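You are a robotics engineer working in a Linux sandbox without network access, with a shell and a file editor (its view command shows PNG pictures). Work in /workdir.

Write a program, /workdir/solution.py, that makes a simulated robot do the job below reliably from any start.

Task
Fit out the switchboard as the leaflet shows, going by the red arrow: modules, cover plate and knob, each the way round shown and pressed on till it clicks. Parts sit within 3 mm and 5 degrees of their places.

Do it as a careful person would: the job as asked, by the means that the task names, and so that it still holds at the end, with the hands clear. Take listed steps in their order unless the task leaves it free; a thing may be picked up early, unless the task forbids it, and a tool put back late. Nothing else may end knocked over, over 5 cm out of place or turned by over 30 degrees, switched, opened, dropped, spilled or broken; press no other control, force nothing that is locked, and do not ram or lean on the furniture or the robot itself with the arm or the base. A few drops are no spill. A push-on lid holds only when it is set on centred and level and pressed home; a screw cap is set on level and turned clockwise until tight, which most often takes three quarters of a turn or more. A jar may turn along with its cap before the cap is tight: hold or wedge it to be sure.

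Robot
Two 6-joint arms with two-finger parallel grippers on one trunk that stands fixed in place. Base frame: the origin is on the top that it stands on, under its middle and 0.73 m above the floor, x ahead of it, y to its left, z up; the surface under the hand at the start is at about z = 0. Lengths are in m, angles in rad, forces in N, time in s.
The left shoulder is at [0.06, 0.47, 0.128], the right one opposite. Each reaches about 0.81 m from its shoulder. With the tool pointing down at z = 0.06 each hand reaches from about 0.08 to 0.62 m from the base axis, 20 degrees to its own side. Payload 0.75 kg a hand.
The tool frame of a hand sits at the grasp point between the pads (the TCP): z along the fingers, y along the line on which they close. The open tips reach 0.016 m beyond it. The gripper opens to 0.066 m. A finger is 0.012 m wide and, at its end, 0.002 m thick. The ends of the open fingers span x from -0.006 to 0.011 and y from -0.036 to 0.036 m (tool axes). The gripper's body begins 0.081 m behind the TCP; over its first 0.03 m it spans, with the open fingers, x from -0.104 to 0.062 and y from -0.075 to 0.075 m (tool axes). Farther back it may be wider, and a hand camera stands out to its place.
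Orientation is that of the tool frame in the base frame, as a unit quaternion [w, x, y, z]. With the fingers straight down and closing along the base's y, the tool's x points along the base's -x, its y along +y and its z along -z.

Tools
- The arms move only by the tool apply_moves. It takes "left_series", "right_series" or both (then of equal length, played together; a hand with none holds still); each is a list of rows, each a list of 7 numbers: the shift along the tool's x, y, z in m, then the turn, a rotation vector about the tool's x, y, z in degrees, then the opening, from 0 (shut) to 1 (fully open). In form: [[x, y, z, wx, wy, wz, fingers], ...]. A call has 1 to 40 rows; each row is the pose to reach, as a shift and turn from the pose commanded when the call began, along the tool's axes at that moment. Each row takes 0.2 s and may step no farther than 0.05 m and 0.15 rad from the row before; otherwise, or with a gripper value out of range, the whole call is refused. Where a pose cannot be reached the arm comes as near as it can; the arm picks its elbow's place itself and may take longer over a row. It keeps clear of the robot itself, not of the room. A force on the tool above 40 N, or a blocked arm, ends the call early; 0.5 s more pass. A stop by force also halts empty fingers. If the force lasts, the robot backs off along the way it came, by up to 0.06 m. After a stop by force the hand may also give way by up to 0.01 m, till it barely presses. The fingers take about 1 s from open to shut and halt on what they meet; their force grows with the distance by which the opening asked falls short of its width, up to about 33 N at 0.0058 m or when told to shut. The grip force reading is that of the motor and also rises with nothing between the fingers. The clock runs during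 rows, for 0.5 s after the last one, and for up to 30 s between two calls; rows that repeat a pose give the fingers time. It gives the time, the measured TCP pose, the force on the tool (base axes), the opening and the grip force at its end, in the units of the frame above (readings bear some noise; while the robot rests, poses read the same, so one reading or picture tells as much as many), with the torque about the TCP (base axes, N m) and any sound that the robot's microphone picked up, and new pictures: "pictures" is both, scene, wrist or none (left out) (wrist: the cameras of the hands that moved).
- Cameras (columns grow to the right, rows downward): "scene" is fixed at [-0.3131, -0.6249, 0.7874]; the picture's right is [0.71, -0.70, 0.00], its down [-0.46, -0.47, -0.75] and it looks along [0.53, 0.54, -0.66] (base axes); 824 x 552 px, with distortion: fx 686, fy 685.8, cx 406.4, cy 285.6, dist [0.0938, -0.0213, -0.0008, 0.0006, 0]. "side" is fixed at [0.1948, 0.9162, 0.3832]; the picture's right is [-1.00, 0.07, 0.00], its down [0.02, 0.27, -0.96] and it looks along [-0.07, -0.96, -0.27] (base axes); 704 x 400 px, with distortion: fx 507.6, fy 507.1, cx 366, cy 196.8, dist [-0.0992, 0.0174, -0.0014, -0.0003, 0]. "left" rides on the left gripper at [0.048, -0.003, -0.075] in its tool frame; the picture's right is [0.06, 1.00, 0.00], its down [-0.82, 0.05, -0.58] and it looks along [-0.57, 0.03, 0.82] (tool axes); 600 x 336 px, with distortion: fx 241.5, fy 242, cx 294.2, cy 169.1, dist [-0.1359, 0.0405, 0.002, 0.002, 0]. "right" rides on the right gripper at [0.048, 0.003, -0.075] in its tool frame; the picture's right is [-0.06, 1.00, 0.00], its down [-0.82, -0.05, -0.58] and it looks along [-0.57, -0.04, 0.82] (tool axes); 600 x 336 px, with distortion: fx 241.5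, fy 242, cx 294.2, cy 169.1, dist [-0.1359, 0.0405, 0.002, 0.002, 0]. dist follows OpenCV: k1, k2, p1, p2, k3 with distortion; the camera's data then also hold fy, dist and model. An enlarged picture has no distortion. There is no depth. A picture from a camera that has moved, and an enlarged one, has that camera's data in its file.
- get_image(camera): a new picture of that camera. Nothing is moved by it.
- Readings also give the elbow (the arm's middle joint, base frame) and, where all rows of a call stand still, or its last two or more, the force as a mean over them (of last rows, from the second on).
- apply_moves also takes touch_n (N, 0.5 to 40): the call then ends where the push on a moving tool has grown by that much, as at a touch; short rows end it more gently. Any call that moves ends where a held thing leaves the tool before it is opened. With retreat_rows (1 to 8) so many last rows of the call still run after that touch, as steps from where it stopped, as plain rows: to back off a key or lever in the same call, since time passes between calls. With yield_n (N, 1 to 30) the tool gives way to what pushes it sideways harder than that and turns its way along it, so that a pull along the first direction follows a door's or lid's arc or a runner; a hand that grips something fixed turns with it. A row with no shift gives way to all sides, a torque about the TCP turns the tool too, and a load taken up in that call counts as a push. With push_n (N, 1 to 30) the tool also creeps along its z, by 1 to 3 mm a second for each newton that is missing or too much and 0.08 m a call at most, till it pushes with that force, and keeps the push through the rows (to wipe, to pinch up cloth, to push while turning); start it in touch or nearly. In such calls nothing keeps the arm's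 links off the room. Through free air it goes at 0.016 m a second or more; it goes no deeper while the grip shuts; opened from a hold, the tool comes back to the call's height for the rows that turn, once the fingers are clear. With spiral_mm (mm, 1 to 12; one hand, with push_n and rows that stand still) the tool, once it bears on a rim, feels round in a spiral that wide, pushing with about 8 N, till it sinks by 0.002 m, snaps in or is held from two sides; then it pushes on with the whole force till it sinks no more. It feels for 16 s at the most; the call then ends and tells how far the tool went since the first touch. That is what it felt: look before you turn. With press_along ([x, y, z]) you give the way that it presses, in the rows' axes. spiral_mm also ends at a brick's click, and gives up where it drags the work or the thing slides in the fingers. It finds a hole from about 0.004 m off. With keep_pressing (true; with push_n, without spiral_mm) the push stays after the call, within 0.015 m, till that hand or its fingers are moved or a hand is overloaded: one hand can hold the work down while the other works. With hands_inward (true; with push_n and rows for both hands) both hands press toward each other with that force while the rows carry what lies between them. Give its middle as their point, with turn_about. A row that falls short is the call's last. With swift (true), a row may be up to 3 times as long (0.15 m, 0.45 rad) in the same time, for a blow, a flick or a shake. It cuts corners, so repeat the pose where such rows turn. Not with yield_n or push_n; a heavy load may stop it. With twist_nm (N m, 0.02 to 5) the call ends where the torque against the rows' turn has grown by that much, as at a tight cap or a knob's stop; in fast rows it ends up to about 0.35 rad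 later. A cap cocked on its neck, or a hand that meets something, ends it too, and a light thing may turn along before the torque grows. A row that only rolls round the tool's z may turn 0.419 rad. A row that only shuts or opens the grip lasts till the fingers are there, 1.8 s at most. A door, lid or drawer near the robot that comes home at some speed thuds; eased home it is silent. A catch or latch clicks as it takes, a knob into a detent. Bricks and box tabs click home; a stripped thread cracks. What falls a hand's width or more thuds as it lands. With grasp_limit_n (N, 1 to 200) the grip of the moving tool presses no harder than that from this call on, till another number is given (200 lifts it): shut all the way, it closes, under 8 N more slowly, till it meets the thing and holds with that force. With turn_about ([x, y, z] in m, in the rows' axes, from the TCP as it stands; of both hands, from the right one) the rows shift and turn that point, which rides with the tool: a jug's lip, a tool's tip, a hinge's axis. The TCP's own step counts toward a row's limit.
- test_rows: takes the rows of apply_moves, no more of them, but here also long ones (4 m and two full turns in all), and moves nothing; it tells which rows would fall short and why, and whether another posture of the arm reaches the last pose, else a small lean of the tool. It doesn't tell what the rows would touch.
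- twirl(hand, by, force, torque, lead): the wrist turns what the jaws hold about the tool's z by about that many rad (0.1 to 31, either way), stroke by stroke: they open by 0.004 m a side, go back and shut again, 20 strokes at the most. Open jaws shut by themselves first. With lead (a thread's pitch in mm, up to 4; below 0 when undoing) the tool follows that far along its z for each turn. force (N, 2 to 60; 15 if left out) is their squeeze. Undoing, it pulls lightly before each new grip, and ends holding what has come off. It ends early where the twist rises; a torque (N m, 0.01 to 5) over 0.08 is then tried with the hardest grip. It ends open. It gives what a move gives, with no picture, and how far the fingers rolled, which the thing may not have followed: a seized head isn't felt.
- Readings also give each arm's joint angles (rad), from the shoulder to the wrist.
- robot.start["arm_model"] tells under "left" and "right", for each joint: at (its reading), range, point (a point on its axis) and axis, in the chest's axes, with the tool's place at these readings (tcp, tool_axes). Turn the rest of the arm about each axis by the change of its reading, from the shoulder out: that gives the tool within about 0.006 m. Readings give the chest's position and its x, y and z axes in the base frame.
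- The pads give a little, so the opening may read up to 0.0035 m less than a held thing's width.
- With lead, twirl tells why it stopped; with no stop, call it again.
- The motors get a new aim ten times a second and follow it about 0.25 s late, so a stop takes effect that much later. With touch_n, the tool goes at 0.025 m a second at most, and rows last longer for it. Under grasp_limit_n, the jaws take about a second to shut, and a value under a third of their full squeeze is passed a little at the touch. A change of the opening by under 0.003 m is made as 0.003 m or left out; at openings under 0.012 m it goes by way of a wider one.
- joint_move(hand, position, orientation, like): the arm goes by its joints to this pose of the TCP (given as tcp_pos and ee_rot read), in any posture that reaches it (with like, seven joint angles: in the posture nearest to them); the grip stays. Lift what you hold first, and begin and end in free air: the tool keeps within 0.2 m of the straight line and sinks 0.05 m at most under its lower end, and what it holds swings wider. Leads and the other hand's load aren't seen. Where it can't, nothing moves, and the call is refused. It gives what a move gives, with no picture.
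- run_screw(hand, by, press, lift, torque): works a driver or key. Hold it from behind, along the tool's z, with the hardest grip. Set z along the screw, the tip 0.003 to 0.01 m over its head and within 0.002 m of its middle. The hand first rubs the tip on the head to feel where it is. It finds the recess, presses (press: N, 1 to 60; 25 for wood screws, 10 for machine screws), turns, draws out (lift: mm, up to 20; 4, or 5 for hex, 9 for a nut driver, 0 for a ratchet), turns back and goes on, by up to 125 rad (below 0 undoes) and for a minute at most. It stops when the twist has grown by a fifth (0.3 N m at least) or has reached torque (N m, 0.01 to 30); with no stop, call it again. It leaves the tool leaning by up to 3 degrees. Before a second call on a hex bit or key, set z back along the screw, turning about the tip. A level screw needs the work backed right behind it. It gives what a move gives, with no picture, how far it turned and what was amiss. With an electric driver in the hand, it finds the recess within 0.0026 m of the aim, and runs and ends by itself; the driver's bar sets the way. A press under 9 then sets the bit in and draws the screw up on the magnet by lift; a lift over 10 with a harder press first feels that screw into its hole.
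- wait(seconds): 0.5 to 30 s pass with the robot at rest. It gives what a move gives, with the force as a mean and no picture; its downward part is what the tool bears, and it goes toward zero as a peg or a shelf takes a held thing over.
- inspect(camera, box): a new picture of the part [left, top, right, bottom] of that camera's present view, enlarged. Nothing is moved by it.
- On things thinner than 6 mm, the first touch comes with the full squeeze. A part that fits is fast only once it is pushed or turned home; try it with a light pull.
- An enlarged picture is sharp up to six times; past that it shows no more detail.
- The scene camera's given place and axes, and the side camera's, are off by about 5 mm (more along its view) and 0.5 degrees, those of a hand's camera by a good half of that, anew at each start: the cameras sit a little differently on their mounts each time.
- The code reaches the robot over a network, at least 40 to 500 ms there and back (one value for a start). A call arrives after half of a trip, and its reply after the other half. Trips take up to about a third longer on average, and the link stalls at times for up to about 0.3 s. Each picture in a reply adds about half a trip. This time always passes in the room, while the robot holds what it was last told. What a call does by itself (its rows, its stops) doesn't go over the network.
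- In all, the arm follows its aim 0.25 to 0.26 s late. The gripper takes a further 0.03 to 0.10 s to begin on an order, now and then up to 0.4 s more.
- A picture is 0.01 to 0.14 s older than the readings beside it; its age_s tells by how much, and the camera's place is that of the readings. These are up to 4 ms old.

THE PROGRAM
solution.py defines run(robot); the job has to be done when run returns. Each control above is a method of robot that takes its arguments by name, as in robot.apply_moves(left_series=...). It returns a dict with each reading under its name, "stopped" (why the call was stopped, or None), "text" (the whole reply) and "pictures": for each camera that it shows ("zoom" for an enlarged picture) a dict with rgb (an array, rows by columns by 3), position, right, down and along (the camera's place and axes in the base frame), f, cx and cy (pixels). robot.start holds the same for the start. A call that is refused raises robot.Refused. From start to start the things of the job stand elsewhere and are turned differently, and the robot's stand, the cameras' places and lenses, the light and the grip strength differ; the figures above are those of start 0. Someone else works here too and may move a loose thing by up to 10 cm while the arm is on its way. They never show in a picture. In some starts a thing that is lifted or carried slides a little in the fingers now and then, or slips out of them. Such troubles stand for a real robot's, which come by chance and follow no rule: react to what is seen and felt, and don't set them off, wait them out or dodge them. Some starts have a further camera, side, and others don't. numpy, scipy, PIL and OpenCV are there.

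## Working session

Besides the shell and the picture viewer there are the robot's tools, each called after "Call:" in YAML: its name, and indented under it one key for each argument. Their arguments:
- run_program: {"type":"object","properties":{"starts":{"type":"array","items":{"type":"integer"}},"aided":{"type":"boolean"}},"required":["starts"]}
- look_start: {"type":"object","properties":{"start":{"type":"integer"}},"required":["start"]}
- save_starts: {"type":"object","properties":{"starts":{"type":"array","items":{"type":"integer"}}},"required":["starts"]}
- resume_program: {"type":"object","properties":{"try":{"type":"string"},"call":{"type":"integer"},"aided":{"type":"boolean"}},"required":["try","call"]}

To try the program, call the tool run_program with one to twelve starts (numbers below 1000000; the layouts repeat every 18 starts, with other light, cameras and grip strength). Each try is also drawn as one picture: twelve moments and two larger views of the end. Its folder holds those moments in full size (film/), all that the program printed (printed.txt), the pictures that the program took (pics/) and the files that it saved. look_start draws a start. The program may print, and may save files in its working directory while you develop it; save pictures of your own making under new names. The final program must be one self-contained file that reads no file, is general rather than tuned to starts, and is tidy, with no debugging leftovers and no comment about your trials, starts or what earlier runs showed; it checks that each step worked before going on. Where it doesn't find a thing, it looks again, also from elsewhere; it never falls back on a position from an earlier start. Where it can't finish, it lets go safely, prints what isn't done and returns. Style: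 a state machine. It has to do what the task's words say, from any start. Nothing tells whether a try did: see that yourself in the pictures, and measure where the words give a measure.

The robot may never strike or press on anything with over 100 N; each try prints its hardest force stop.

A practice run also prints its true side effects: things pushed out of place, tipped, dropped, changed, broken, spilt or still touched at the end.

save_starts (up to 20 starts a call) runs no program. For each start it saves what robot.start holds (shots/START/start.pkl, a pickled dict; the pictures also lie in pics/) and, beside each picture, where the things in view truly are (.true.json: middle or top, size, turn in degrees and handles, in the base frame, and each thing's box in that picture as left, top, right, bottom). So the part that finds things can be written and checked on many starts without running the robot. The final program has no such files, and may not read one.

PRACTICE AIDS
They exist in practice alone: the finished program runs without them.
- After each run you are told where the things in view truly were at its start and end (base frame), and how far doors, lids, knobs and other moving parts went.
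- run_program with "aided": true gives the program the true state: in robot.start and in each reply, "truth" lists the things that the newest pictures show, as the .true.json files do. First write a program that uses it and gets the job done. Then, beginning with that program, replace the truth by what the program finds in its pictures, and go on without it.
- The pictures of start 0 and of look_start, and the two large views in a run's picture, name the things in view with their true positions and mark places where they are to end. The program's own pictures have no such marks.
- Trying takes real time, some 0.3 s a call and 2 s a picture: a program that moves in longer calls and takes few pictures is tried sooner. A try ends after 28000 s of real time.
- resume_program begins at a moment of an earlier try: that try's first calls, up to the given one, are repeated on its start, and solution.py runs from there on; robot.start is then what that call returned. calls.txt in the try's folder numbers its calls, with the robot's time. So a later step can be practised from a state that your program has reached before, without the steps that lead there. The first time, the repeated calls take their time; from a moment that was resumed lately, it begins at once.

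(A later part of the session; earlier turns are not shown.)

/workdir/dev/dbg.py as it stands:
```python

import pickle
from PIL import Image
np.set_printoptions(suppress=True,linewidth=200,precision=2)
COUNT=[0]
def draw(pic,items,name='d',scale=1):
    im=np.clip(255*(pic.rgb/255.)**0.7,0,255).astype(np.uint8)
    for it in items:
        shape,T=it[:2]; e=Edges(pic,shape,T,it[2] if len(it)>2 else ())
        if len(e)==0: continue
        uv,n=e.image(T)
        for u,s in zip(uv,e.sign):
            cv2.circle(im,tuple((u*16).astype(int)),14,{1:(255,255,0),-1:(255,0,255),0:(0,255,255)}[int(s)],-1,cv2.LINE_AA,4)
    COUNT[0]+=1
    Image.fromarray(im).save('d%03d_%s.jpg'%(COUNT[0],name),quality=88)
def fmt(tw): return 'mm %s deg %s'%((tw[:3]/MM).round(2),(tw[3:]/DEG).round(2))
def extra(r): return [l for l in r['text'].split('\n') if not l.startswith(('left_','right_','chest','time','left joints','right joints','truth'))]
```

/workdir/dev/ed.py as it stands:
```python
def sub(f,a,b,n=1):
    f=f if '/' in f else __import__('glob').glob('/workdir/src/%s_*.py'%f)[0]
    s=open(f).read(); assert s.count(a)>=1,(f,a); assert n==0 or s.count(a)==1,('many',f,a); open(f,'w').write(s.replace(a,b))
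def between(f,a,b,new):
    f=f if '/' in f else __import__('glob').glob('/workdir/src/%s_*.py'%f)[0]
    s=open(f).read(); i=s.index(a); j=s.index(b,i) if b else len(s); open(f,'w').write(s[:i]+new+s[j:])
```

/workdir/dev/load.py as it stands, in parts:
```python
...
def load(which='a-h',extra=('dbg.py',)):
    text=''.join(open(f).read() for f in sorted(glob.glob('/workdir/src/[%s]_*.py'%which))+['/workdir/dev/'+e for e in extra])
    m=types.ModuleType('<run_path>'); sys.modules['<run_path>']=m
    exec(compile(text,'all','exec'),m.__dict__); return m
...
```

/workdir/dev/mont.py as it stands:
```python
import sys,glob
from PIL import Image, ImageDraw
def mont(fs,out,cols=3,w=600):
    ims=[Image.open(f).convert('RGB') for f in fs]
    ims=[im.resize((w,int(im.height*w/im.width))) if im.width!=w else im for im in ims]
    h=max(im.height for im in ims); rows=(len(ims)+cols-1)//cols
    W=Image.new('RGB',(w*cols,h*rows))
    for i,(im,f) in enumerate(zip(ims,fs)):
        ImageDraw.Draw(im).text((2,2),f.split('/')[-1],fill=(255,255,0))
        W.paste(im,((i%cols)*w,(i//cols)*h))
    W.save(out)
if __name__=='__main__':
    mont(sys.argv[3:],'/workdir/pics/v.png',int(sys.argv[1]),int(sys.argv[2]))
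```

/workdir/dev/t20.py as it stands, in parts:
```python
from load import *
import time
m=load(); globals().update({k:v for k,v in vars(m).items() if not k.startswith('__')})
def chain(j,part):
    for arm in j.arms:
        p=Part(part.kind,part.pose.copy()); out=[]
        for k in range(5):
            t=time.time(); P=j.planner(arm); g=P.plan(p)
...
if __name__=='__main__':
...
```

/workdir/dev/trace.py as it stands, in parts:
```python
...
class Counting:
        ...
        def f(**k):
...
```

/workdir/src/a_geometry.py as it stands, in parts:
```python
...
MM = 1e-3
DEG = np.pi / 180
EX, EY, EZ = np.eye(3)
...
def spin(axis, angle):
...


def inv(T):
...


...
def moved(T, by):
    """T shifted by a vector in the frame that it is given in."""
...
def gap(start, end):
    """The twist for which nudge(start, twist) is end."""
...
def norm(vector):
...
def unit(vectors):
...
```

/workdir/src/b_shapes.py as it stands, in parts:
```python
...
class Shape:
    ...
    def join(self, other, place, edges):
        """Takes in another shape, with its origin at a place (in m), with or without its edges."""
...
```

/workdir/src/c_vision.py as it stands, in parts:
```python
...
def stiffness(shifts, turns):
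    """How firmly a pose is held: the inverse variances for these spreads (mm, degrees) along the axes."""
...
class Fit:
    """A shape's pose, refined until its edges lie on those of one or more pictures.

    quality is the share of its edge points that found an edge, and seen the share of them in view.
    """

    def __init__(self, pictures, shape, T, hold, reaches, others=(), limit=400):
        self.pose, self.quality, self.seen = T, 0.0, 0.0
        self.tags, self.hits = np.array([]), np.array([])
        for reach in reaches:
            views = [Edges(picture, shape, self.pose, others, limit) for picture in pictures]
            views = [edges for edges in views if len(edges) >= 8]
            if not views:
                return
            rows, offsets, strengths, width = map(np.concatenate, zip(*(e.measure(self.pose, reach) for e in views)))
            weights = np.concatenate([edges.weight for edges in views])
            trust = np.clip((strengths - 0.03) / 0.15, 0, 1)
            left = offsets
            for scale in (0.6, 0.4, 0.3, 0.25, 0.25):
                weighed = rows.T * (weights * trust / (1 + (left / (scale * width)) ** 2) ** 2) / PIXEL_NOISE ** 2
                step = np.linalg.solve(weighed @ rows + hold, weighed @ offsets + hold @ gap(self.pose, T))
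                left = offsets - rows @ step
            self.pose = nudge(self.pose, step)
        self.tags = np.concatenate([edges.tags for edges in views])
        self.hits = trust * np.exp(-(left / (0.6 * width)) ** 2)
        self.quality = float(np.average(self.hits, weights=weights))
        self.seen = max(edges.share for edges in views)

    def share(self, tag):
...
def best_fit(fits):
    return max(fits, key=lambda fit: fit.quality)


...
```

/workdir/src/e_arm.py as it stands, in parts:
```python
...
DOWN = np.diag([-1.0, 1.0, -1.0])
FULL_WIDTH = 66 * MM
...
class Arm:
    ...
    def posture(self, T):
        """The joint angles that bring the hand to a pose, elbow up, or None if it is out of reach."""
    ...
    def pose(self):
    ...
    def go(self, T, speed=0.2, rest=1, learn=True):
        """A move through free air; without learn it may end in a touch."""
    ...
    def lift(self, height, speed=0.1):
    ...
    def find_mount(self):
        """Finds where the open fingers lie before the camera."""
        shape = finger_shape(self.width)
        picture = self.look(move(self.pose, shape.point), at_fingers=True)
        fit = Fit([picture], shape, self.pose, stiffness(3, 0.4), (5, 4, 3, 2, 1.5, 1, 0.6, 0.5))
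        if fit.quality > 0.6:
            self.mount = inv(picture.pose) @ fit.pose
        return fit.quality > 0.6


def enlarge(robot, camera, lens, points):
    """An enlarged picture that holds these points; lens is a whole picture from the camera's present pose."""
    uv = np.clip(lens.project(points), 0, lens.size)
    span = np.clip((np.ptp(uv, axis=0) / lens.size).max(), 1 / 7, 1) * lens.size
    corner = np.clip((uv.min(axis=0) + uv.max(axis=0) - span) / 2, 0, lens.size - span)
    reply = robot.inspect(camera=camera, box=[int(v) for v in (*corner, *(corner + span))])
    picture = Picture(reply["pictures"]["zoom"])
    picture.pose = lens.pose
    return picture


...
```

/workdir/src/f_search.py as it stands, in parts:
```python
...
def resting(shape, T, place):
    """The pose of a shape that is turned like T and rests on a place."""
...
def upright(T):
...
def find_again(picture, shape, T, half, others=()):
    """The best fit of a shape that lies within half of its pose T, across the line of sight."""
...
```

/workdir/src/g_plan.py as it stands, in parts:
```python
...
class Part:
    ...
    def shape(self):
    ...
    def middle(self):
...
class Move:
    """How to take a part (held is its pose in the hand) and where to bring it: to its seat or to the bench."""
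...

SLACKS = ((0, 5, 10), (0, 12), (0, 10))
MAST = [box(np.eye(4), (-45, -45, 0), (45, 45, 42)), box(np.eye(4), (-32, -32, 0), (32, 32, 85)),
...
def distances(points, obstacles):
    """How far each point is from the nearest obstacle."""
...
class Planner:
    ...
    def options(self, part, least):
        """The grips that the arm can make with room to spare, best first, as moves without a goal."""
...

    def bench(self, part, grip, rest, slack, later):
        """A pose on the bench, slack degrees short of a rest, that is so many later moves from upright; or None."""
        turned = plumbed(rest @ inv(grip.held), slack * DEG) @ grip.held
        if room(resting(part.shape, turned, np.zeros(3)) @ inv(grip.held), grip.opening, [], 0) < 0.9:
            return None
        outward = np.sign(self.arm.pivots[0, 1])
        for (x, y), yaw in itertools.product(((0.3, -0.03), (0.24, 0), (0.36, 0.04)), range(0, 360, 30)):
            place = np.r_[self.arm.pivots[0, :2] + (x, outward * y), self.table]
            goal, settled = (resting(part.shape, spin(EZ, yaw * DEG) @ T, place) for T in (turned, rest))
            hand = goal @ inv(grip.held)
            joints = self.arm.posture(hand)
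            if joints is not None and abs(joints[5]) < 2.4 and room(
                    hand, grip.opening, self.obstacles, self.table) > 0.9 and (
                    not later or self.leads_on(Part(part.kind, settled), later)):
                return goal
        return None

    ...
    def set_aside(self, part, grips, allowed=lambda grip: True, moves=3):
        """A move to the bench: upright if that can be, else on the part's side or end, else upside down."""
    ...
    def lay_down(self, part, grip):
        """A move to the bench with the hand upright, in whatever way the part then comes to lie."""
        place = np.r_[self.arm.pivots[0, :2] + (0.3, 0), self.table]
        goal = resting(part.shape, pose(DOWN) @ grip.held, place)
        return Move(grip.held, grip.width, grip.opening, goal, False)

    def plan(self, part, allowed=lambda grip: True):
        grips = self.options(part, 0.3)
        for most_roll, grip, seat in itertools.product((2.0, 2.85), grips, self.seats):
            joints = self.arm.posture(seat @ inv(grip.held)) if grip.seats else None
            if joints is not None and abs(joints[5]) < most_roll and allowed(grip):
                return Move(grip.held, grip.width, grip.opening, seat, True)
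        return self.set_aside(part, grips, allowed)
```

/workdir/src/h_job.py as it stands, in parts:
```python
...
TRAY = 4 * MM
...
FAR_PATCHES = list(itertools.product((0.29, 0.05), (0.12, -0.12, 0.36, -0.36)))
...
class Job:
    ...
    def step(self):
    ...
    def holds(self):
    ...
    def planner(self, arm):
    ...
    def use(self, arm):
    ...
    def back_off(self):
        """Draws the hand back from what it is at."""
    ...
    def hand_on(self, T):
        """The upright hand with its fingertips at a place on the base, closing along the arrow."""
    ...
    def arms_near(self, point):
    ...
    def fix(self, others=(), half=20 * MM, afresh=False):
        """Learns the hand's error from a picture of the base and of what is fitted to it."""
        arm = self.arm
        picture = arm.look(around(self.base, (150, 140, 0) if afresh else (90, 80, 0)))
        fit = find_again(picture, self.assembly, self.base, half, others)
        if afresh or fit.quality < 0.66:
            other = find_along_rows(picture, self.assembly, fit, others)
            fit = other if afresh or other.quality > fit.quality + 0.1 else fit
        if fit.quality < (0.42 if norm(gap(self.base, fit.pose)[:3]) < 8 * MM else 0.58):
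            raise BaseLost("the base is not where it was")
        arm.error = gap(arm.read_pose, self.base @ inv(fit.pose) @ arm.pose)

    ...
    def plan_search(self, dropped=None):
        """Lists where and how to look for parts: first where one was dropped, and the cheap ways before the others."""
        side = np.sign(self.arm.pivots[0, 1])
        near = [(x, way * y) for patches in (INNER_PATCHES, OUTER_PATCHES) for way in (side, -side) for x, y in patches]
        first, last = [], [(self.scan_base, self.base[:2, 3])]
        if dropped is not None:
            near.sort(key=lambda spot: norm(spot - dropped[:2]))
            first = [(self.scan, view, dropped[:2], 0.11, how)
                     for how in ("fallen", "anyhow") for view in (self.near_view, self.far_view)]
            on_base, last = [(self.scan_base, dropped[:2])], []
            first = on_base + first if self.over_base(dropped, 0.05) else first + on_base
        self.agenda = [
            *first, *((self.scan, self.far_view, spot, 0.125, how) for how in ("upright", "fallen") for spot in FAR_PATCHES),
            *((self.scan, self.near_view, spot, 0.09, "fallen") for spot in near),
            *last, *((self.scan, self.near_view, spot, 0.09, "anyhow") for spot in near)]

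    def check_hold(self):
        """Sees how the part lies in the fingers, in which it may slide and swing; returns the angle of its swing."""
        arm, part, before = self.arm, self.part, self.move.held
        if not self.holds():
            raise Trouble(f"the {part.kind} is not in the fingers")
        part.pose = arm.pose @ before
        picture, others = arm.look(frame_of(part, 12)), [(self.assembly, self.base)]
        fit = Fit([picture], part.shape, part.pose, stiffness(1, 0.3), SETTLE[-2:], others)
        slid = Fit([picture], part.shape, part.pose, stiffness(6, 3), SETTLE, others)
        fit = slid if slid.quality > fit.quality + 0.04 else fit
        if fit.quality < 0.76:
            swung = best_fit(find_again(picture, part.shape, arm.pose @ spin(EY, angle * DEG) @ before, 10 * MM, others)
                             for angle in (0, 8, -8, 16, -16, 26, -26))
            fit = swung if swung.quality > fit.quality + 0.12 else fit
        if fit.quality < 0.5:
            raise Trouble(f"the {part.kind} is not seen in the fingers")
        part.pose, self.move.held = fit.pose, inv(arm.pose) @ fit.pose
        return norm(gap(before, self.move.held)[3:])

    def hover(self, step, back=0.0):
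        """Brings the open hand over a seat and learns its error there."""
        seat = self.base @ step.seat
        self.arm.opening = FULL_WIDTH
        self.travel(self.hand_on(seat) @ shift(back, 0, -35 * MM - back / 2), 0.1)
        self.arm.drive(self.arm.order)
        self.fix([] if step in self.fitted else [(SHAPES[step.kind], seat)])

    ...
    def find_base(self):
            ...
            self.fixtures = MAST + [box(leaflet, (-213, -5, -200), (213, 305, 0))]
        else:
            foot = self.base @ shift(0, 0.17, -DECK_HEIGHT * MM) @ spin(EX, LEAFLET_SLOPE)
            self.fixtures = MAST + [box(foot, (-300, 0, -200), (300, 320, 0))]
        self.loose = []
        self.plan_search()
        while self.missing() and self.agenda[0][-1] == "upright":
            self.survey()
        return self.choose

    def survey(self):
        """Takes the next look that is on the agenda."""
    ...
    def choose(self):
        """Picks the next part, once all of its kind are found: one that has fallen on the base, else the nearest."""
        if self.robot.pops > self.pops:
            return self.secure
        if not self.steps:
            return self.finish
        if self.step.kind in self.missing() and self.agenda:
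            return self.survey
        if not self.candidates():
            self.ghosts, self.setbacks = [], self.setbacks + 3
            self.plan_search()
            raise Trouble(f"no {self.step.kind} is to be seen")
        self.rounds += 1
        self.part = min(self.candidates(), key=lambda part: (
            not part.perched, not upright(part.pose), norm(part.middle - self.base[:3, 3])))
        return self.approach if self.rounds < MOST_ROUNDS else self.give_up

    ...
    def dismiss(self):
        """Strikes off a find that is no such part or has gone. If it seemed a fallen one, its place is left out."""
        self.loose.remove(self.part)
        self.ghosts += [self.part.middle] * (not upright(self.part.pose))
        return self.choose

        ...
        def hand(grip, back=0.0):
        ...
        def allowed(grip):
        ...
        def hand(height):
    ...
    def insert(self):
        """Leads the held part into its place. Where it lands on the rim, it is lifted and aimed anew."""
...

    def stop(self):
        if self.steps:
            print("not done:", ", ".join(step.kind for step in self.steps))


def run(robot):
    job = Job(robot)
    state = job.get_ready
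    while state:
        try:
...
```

View /workdir/pics/v.png

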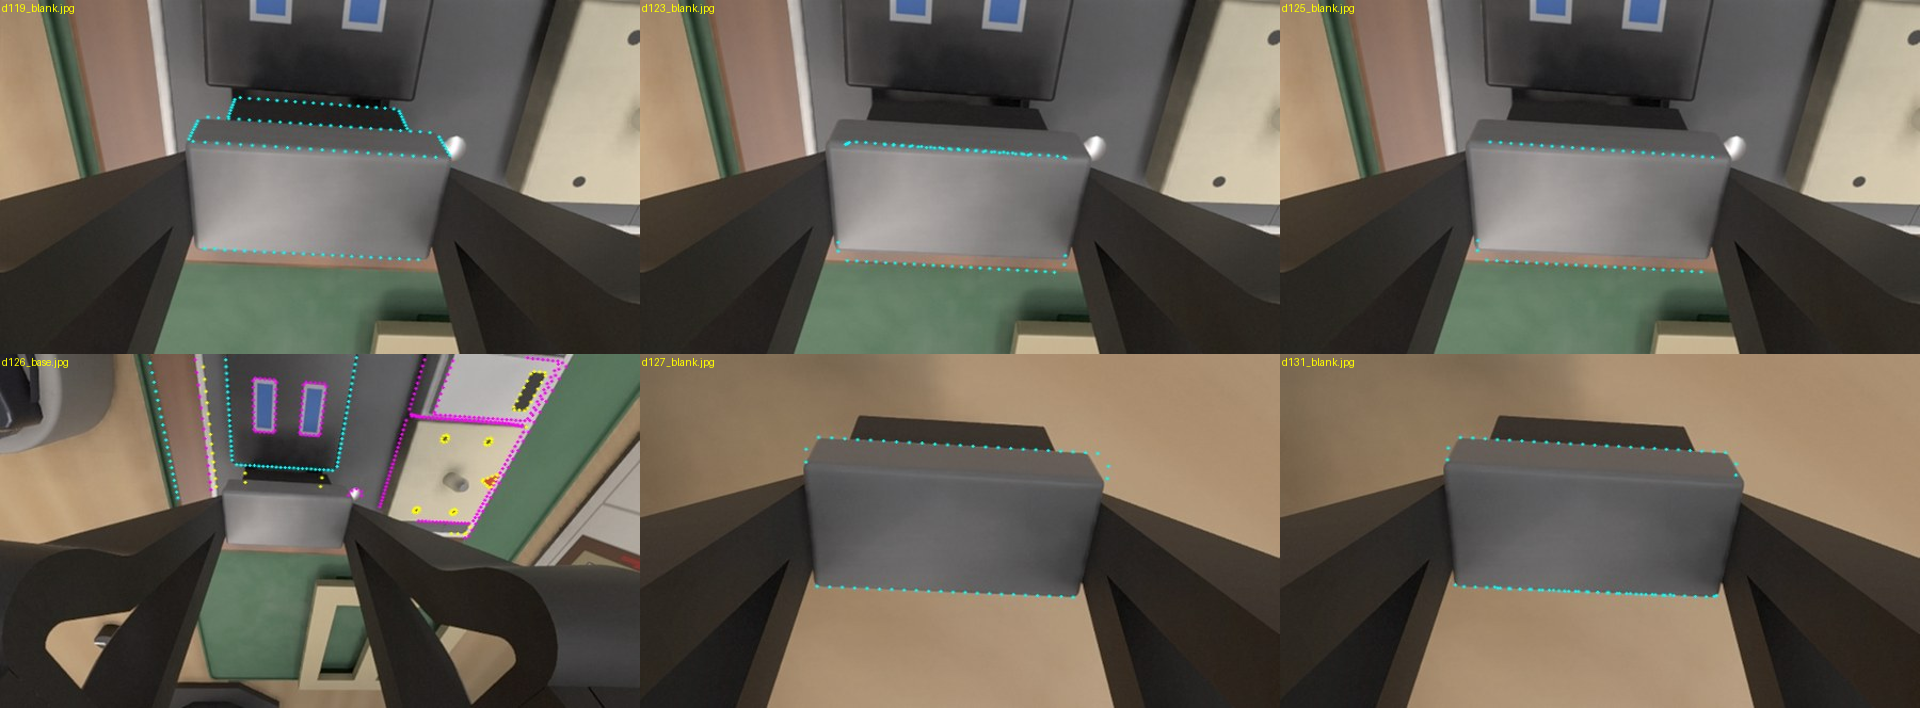

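```bash
cd /workdir; ls pics | head -40; cat start0/pics/000_scene.true.json 2>/dev/null | head -c 1500; echo; python3 - <<'E'
import json
for s in (0,3,11):
    d=json.load(open('/workdir/shots/%d/pics/000_scene.true.json'%s))
    for t in (d if isinstance(d,list) else d.get('things',d)):
        print(s,{k:v for k,v in t.items() if k not in('box',)})
E
```

```text
d001_k.jpg
d002_k.jpg
d003_k.jpg
d004_k.jpg
m0.png
m1.png
m2.png
v.png
z0.png
z1.png

0 {'name': 'switchboard base', 'centre': [0.184, 0.005, 0.032], 'size': [0.25, 0.21, 0.056], 'yaw': -90.0, 'tilt': 0, 'foot_top_z': [0.004, 0.06]}
0 {'name': 'white switch module', 'centre': [0.368, 0.194, 0.016], 'size': [0.022, 0.045, 0.034], 'yaw': 0.0, 'tilt': 116, 'foot_top_z': [-0.002, 0.033]}
0 {'name': 'white switch module', 'centre': [0.314, 0.245, 0.021], 'size': [0.022, 0.045, 0.034], 'yaw': -90.0, 'tilt': 0, 'foot_top_z': [0.004, 0.038]}
0 {'name': 'white switch module', 'centre': [0.229, 0.185, 0.021], 'size': [0.022, 0.045, 0.034], 'yaw': -90.0, 'tilt': 0, 'foot_top_z': [0.004, 0.038]}
0 {'name': 'white switch module', 'centre': [0.229, 0.245, 0.021], 'size': [0.022, 0.045, 0.034], 'yaw': -90.0, 'tilt': 0, 'foot_top_z': [0.004, 0.038]}
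0 {'name': 'red indicator module', 'centre': [0.314, 0.305, 0.021], 'size': [0.022, 0.045, 0.033], 'yaw': -90.0, 'tilt': 0, 'foot_top_z': [0.004, 0.037]}
0 {'name': 'grey blank module', 'centre': [0.229, 0.305, 0.019], 'size': [0.022, 0.045, 0.03], 'yaw': -90.0, 'tilt': 0, 'foot_top_z': [0.004, 0.034]}
0 {'name': 'white socket module', 'centre': [0.139, 0.26, 0.019], 'size': [0.044, 0.045, 0.03], 'yaw': -90.0, 'tilt': 0, 'foot_top_z': [0.004, 0.034]}
0 {'name': 'black charger module', 'centre': [0.109, -0.18, 0.019], 'size': [0.044, 0.045, 0.03], 'yaw': -90.0, 'tilt': 0, 'foot_top_z': [0.004, 0.034]}
0 {'name': 'cream regulator module', 'centre': [0.139, 0.18, 0.025], 'size': [0.044, 0.045, 0.041], 'yaw': -90.0, 'tilt': 0, 'foot_top_z': [0.004, 0.045]}
0 {'name': 'gold cover plate', 'centre': [0.264, -0.245, 0.021], 'size': [0.184, 0.164, 0.01], 'yaw': -90.0, 'tilt': 0, 'foot_top_z': [0.016, 0.026]}
0 {'name': 'black regulator knob', 'centre': [0.082, -0.331, 0.012], 'size': [0.027, 0.027, 0.016], 'yaw': 161.0, 'tilt': 0, 'foot_top_z': [0.004, 0.02]}
3 {'name': 'switchboard base', 'centre': [0.184, 0.005, 0.032], 'size': [0.25, 0.21, 0.056], 'yaw': -90.0, 'tilt': 0, 'foot_top_z': [0.004, 0.06]}
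3 {'name': 'white switch module', 'centre': [0.314, 0.185, 0.021], 'size': [0.022, 0.045, 0.034], 'yaw': -90.0, 'tilt': 0, 'foot_top_z': [0.004, 0.038]}
3 {'name': 'white switch module', 'centre': [0.314, 0.245, 0.021], 'size': [0.022, 0.045, 0.034], 'yaw': -90.0, 'tilt': 0, 'foot_top_z': [0.004, 0.038]}
3 {'name': 'white switch module', 'centre': [0.229, 0.185, 0.021], 'size': [0.022, 0.045, 0.034], 'yaw': -90.0, 'tilt': 0, 'foot_top_z': [0.004, 0.038]}
3 {'name': 'white switch module', 'centre': [0.229, 0.245, 0.021], 'size': [0.022, 0.045, 0.034], 'yaw': -90.0, 'tilt': 0, 'foot_top_z': [0.004, 0.038]}
3 {'name': 'red indicator module', 'centre': [0.314, 0.305, 0.021], 'size': [0.022, 0.045, 0.033], 'yaw': -90.0, 'tilt': 0, 'foot_top_z': [0.004, 0.037]}
3 {'name': 'grey blank module', 'centre': [0.229, 0.305, 0.019], 'size': [0.022, 0.045, 0.03], 'yaw': -90.0, 'tilt': 0, 'foot_top_z': [0.004, 0.034]}
3 {'name': 'white socket module', 'centre': [0.139, 0.26, 0.019], 'size': [0.044, 0.045, 0.03], 'yaw': -90.0, 'tilt': 0, 'foot_top_z': [0.004, 0.034]}
3 {'name': 'black charger module', 'centre': [0.109, -0.18, 0.019], 'size': [0.044, 0.045, 0.03], 'yaw': -90.0, 'tilt': 0, 'foot_top_z': [0.004, 0.034]}
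3 {'name': 'cream regulator module', 'centre': [0.139, 0.18, 0.025], 'size': [0.044, 0.045, 0.041], 'yaw': -90.0, 'tilt': 0, 'foot_top_z': [0.004, 0.045]}
3 {'name': 'gold cover plate', 'centre': [0.264, -0.245, 0.021], 'size': [0.184, 0.164, 0.01], 'yaw': -90.0, 'tilt': 0, 'foot_top_z': [0.016, 0.026]}
3 {'name': 'black regulator knob', 'centre': [0.109, -0.265, 0.012], 'size': [0.027, 0.027, 0.016], 'yaw': -90.0, 'tilt': 0, 'foot_top_z': [0.004, 0.02]}
11 {'name': 'switchboard base', 'centre': [0.184, 0.005, 0.032], 'size': [0.25, 0.21, 0.056], 'yaw': -90.0, 'tilt': 0, 'foot_top_z': [0.004, 0.06]}
11 {'name': 'white switch module', 'centre': [0.314, 0.185, 0.021], 'size': [0.022, 0.045, 0.034], 'yaw': -90.0, 'tilt': 0, 'foot_top_z': [0.004, 0.038]}
11 {'name': 'white switch module', 'centre': [0.314, 0.245, 0.021], 'size': [0.022, 0.045, 0.034], 'yaw': -90.0, 'tilt': 0, 'foot_top_z': [0.004, 0.038]}
11 {'name': 'white switch module', 'centre': [0.229, 0.185, 0.021], 'size': [0.022, 0.045, 0.034], 'yaw': -90.0, 'tilt': 0, 'foot_top_z': [0.004, 0.038]}
11 {'name': 'white switch module', 'centre': [0.229, 0.245, 0.021], 'size': [0.022, 0.045, 0.034], 'yaw': -90.0, 'tilt': 0, 'foot_top_z': [0.004, 0.038]}
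11 {'name': 'red indicator module', 'centre': [0.314, 0.305, 0.021], 'size': [0.022, 0.045, 0.033], 'yaw': -90.0, 'tilt': 0, 'foot_top_z': [0.004, 0.037]}
11 {'name': 'grey blank module', 'centre': [0.229, 0.305, 0.019], 'size': [0.022, 0.045, 0.03], 'yaw': -90.0, 'tilt': 0, 'foot_top_z': [0.004, 0.034]}
11 {'name': 'white socket module', 'centre': [0.139, 0.26, 0.019], 'size': [0.044, 0.045, 0.03], 'yaw': -90.0, 'tilt': 0, 'foot_top_z': [0.004, 0.034]}
11 {'name': 'black charger module', 'centre': [0.109, -0.18, 0.019], 'size': [0.044, 0.045, 0.03], 'yaw': -90.0, 'tilt': 0, 'foot_top_z': [0.004, 0.034]}
11 {'name': 'cream regulator module', 'centre': [0.139, 0.18, 0.025], 'size': [0.044, 0.045, 0.041], 'yaw': -90.0, 'tilt': 0, 'foot_top_z': [0.004, 0.045]}
11 {'name': 'gold cover plate', 'centre': [0.264, -0.245, 0.021], 'size': [0.184, 0.164, 0.01], 'yaw': -90.0, 'tilt': 0, 'foot_top_z': [0.016, 0.026]}
11 {'name': 'black regulator knob', 'centre': [-0.05, -0.236, 0.008], 'size': [0.027, 0.027, 0.016], 'yaw': -178.0, 'tilt': 0, 'foot_top_z': [0.0, 0.016]}
```

```bash
cd /workdir; R=runs/027_start13; ls $R/d*charger* $R/d*indic* $R/d*blank* $R/d*plate* | tr '\n' ' '; grep -n inspect $R/calls.txt | sed -n 1,14p
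```

```text
runs/027_start13/d008_search_indicator.jpg runs/027_start13/d009_search_blank.jpg runs/027_start13/d011_search_charger.jpg runs/027_start13/d049_search_indicator.jpg runs/027_start13/d050_indicator.jpg runs/027_start13/d051_indicator.jpg runs/027_start13/d063_search_charger.jpg runs/027_start13/d064_charger.jpg runs/027_start13/d065_charger.jpg runs/027_start13/d070_search_blank.jpg runs/027_start13/d071_blank.jpg runs/027_start13/d072_blank.jpg runs/027_start13/d073_blank.jpg runs/027_start13/d074_blank.jpg runs/027_start13/d075_blank.jpg runs/027_start13/d076_blank.jpg runs/027_start13/d077_blank.jpg runs/027_start13/d078_blank.jpg runs/027_start13/d079_blank.jpg runs/027_start13/d086_search_plate.jpg runs/027_start13/d087_search_plate.jpg runs/027_start13/d088_plate.jpg runs/027_start13/d089_plate.jpg runs/027_start13/d090_search_plate.jpg runs/027_start13/d091_search_plate.jpg runs/027_start13/d092_plate.jpg runs/027_start13/d093_plate.jpg 3:3 3.6 s inspect
6:6 6.2 s inspect
8:8 7.6 s inspect
10:10 9.5 s inspect
15:15 16.7 s inspect
19:19 21.9 s inspect
24:24 33.8 s inspect
28:28 38.9 s inspect
30:30 45.6 s inspect
32:32 47.4 s inspect
34:34 51.4 s inspect
36:36 54.6 s inspect
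38:38 58.6 s inspect
40:40 61.5 s inspect
```

```bash
cd /workdir; R=runs/027_start13; python3 - <<'E'
import re,glob,json
import numpy as np
from PIL import Image
R='/workdir/runs/027_start13'
t=open(R+'/trace.txt').read().split('\n')
calls={}
for l in t:
    m=re.match(r'(grasp|approach) (\w+) call (\d+)',l)
    if m: calls.setdefault((m[1],m[2]),int(m[3]))
print(calls)
fs=sorted(glob.glob(R+'/pics/*_zoom.png'),key=lambda f:int(f.split('/')[-1].split('_')[0]))
num=lambda f:int(f.split('/')[-1].split('_')[0])
out=[]
for k in ('charger','indicator','blank'):
    out.append([f for f in fs if num(f)>calls['grasp',k]][0])
out.append([f for f in fs if num(f)<=calls['grasp','plate']][-1])
out.append([f for f in fs if num(f)==30][0])
open('/tmp/list','w').write(' '.join(out)); print(out)
E
python3 dev/mont.py 2 950 $(cat /tmp/list)
```

```text
{('approach', 'switch'): 46, ('grasp', 'switch'): 52, ('approach', 'regulator'): 298, ('grasp', 'regulator'): 304, ('approach', 'indicator'): 367, ('grasp', 'indicator'): 373, ('approach', 'socket'): 424, ('grasp', 'socket'): 430, ('approach', 'charger'): 491, ('grasp', 'charger'): 498, ('approach', 'blank'): 551, ('grasp', 'blank'): 558, ('approach', 'plate'): 690, ('grasp', 'plate'): 695, ('approach', 'knob'): 786, ('grasp', 'knob'): 791}
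['/workdir/runs/027_start13/pics/500_zoom.png', '/workdir/runs/027_start13/pics/395_zoom.png', '/workdir/runs/027_start13/pics/560_zoom.png', '/workdir/runs/027_start13/pics/695_zoom.png', '/workdir/runs/027_start13/pics/030_zoom.png']
```

View /workdir/pics/v.png

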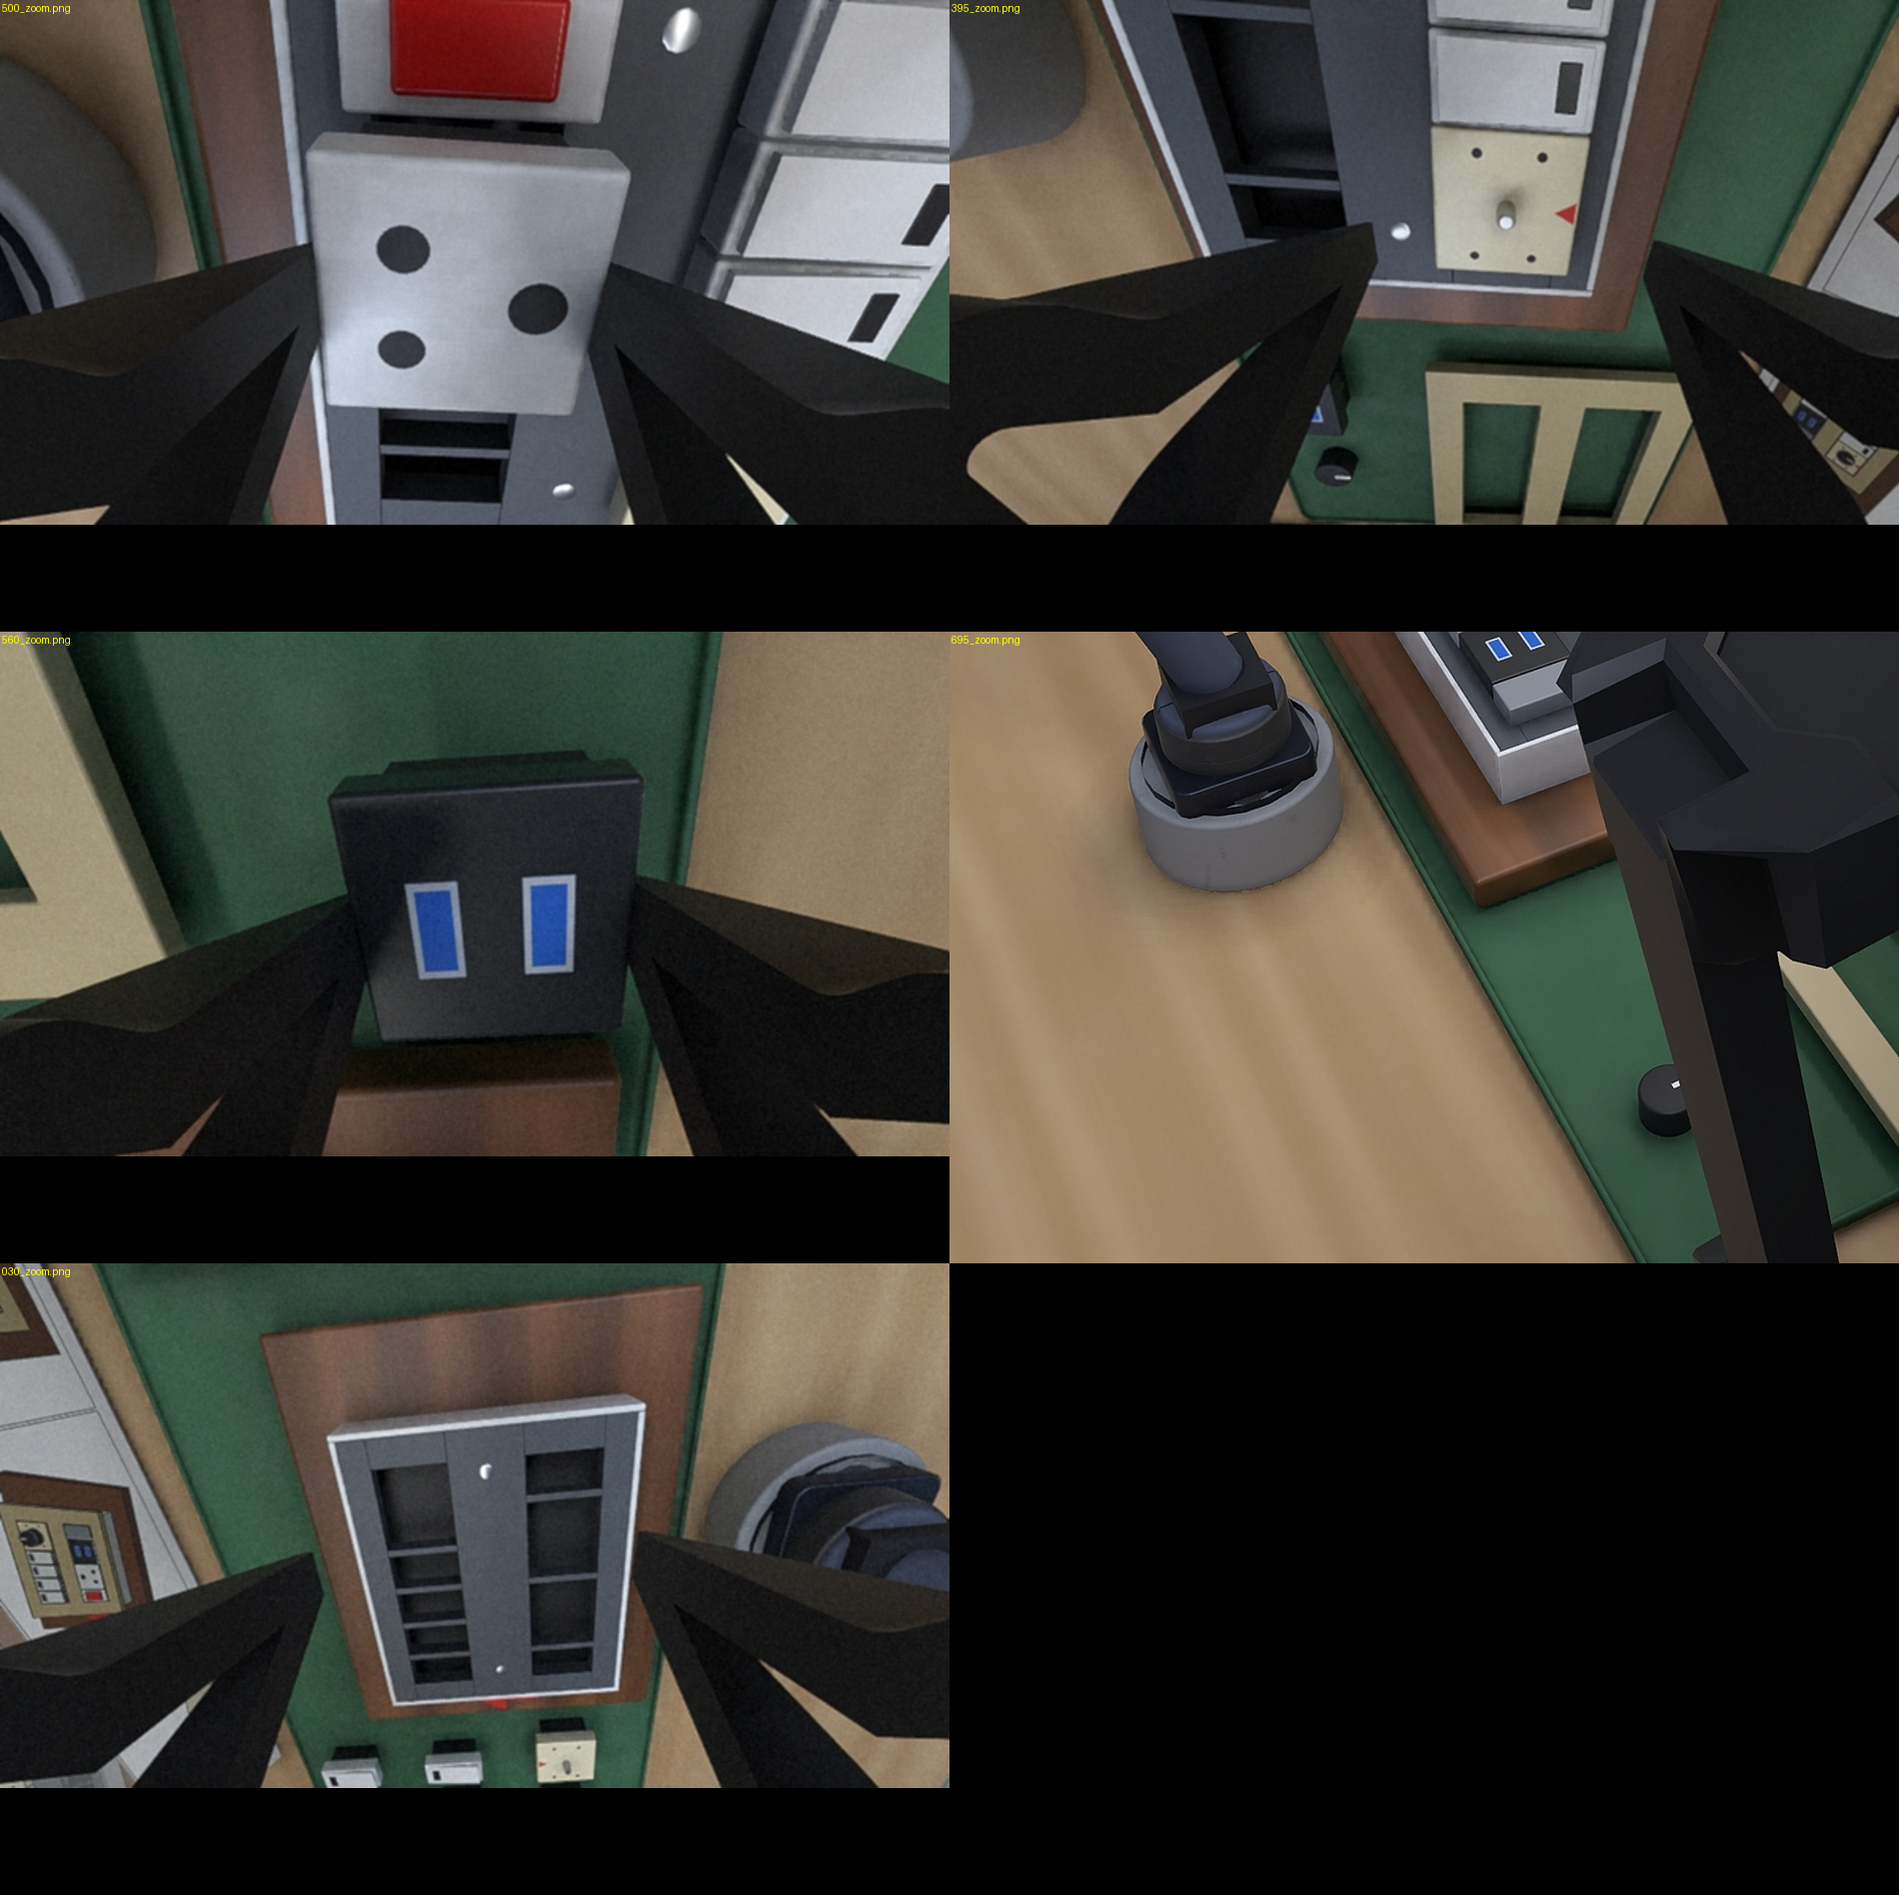

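```bash
cd /workdir; cp -r src dev/src_v3; cat > dev/e1.py <<'E'
from ed import *
# finger fit
between('e','        fit = Fit([picture], shape, self.pose, stiffness(3, 0.4)','\n\ndef enlarge','''        offsets = np.array(list(itertools.product((0, 4, -4, 8, -8), (0, 5, -5), (0, 6, -6, 12, -12)))) * MM
        fit = best_fit(Fit([picture], shape, moved(self.pose, picture.pose[:3, :3] @ offset), stiffness(5, 0.4),
                           (4, 3, 2, 1.5, 1, 0.6, 0.5)) for offset in offsets)
        if fit.quality > 0.85:
            self.mount = inv(picture.pose) @ fit.pose
        return fit.quality > 0.85
''')
# merit
sub('c','''    quality is the share of its edge points that found an edge, and seen the share of them in view.
''','''    quality is the share of its edge points that found an edge, seen the share of them in view, and weight how
    much these count in all.
''')
sub('c','self.pose, self.quality, self.seen = T, 0.0, 0.0','self.pose, self.quality, self.seen, self.weight = T, 0.0, 0.0, 0.0')
sub('c','''        self.quality = float(np.average(self.hits, weights=weights))
        self.seen = max(edges.share for edges in views)
''','''        self.quality, self.weight = np.average(self.hits, weights=weights, returned=True)
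        self.seen = max(edges.share for edges in views)

    @property
    def merit(self):
        """How much speaks for this pose: a few good edges count for less than many."""
        return (self.quality - 0.4) * self.weight if self.quality > 0.4 else self.quality - 0.4

    def beats(self, other, margin):
        return self.merit > other.merit + margin * other.weight * (other.quality > 0.4)
''')
sub('c','return max(fits, key=lambda fit: fit.quality)','return max(fits, key=lambda fit: fit.merit)')
between('h','        slid = Fit([picture], part.shape','        if fit.quality < 0.5:','''        slid = find_again(picture, part.shape, part.pose, 0, others)
        fit = slid if slid.beats(fit, 0.04) else fit
        if fit.quality < 0.76:
            swung = best_fit(find_again(picture, part.shape, arm.pose @ spin(EY, angle * DEG) @ before, 10 * MM, others)
                             for angle in (0, 8, -8, 16, -16, 26, -26))
            fit = swung if swung.beats(fit, 0.1) else fit
''')
sub('h','fit = other if afresh or other.quality > fit.quality + 0.1 else fit','fit = other if afresh or other.beats(fit, 0.1) else fit')
# bench
between('g','        outward = np.sign(self.arm.pivots[0, 1])','            goal, settled =','''        for place, yaw in itertools.product(self.places(part), range(0, 360, 30)):
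''')
sub('g','''    def bench(self, part, grip''','''    def places(self, part):
        """The places on the bench at which there is room for a part."""
        shoulder = self.arm.pivots[0]
        places = np.array([(shoulder[0] + x, shoulder[1] + np.sign(shoulder[1]) * y, self.table) for x, y in BENCH])
        clear = distances(places, self.obstacles)
        return places[clear >= min(clear.max(), part.shape.reach + 20 * MM)]

    def bench(self, part, grip''')
sub('g','''        place = np.r_[self.arm.pivots[0, :2] + (0.3, 0), self.table]
        goal = resting(part.shape, pose(DOWN) @ grip.held, place)
''','''        goal = resting(part.shape, pose(DOWN) @ grip.held, self.places(part)[0])
''')
sub('g','SLACKS = (','BENCH = ((0.3, -0.03), (0.24, 0), (0.36, 0.04), (0.28, 0.09))\nSLACKS = (')
between('g','    def plan(self, part','        return self.set_aside(part, grips, allowed)','''    def within_reach(self, hand, most_roll, spare):
        """Whether the arm gets over a pose with that much of its reach to spare, and its wrist rolled no farther."""
        beyond = moved(hand, 0.07 * EZ + spare * unit((hand[:3, 3] - self.arm.pivots[0]) * (1, 1, 0)))
        postures = [self.arm.posture(T) for T in (hand, beyond)]
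        return all(joints is not None and abs(joints[5]) < most_roll for joints in postures)

    def plan(self, part, allowed=lambda grip: True):
        grips = self.options(part, 0.3)
        seats = sorted(self.seats, key=lambda seat: norm(gap(part.pose, seat)[3:]))
        for limits, grip, seat in itertools.product(((2.0, 0.03), (2.0, 0.01), (2.85, 0.01)), grips, seats):
            if grip.seats and self.within_reach(seat @ inv(grip.held), *limits) and allowed(grip):
                return Move(grip.held, grip.width, grip.opening, seat, True)
''')
sub('h','''        """Picks the next part, once all of its kind are found: one that has fallen on the base, else the nearest."""''',
'''        """Picks the next part, once all of its kind are found. One that is begun or lies on the base comes first."""''')
sub('h','''            not part.perched, not upright(part.pose), norm''','''            not part.perched, part is not self.part, not upright(part.pose), norm''')
between('h','        """Strikes off a find that','        return self.choose\n\n    def grasp','''        """Strikes off a find that has gone. If it stood, it may have fallen over; else it was no such part."""
        part = self.part
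        self.loose.remove(part)
        if upright(part.pose):
            self.agenda.insert(0, (self.scan, self.near_view, part.middle[:2], 0.09, "fallen"))
        else:
            self.ghosts.append(part.middle)
''')
sub('h','''        seat = self.base @ step.seat
        self.arm.opening = FULL_WIDTH
''','''        seat = self.base @ step.seat
        if not self.planner(self.arm).within_reach(self.hand_on(seat), np.pi, 0):
            self.use(self.arms_near(seat[:3, 3])[0])
        self.arm.opening = FULL_WIDTH
''')
sub('h','''        self.agenda = [
            *first, *((self.scan, self.far_view, spot, 0.125, how) for how in ("upright", "fallen") for spot in FAR_PATCHES),
''','''        self.agenda = [
            *first,
            *((self.scan, self.far_view, spot, 0.125, how) for how in ("upright", "fallen") for spot in FAR_PATCHES),
''')
sub('h','''    def stop(self):
        if self.steps:''','''    def stop(self):
        """Ends the job. What is still held is lowered until it touches, and let go."""
        if self.move and self.holds():
            with contextlib.suppress(Trouble):
                self.arm.lift(self.floor - TRAY - self.part.ground, 0.02)
            with contextlib.suppress(Trouble):
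                self.arm.grip(FULL_WIDTH)
                self.back_off()
        if self.steps:''')
E
cd dev && python3 e1.py && cd .. && awk 'length>120{print FILENAME": "FNR}' src/*.py; cat dev/t21.py | head -50; cat dev/build.py
```

```text
from t20 import *
j=job(m,'/workdir/runs/023_start0/job0200.pkl'); j.loose=[]; j.part=None
rng=np.random.default_rng(int(sys.argv[1]))
bad=0;n=0
while n<70:
    kind=rng.choice(['switch','switch','socket','regulator','knob'])
    x,y=rng.uniform(0.02,0.36),rng.uniform(-0.3,0.3)
    loc=np.abs(move(inv(j.base),[x,y,0])[:2])
    if (loc<(0.083,0.073)).all(): z=j.base[2,3]
    elif (loc<(0.105,0.095)).all(): continue
    elif (loc<(0.125,0.105)).all(): z=j.base[2,3]-0.0337
    elif (loc<(0.15,0.13)).all(): continue
    else: z=j.floor
    if np.hypot(x,y)<0.1: continue
    rest=[np.eye(4),spin(EY,83*DEG),spin(EY,-83*DEG),spin(EX,76*DEG),spin(EX,-76*DEG),spin(EX,np.pi)][rng.integers(6)]
    if kind=='knob': rest=[np.eye(4),spin(EX,np.pi/2),spin(EX,np.pi)][rng.integers(3)]
    T=resting(SHAPES[kind],spin(EZ,rng.uniform(0,6.28))@rest,np.array([x,y,z]))
    j.steps=[s for s in leaflet_steps() if s.kind==kind]
    part=Part(kind,T); n+=1; t=time.time()
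    ok=[j.planner(a).plan(part) is not None for a in j.arms]
    if not any(ok) or time.time()-t>6: bad+=1; print(kind,part.middle.round(3),round(tilt(T)/DEG),ok,[len(j.planner(a).options(part,0.3)) for a in j.arms],'%.1fs'%(time.time()-t))
print(bad,n)
import sys,glob,os
files=sorted(glob.glob('/workdir/src/[%s]_*.py'%sys.argv[1]))+['/workdir/dev/'+f for f in sys.argv[2:] if f.endswith('.py')]
text=''.join(open(f).read() for f in files)
if 'trace.py' in sys.argv: text+='\nRESUME=None;ONLY=None;DROPS={};DROP_AT=(1,12);FALLEN_FIRST=False;LIMIT=2400\n'+''.join(a+'\n' for a in sys.argv[2:] if '=' in a)
open('/workdir/solution.py','w').write(text)
compile(text,'s','exec')
```

```bash
cd /workdir/dev; python3 t21.py 1 & python3 t21.py 2; wait; cd ..; python3 dev/build.py a-h dbg.py trace.py LIMIT=3000
```

```text
0 70
0 70
```

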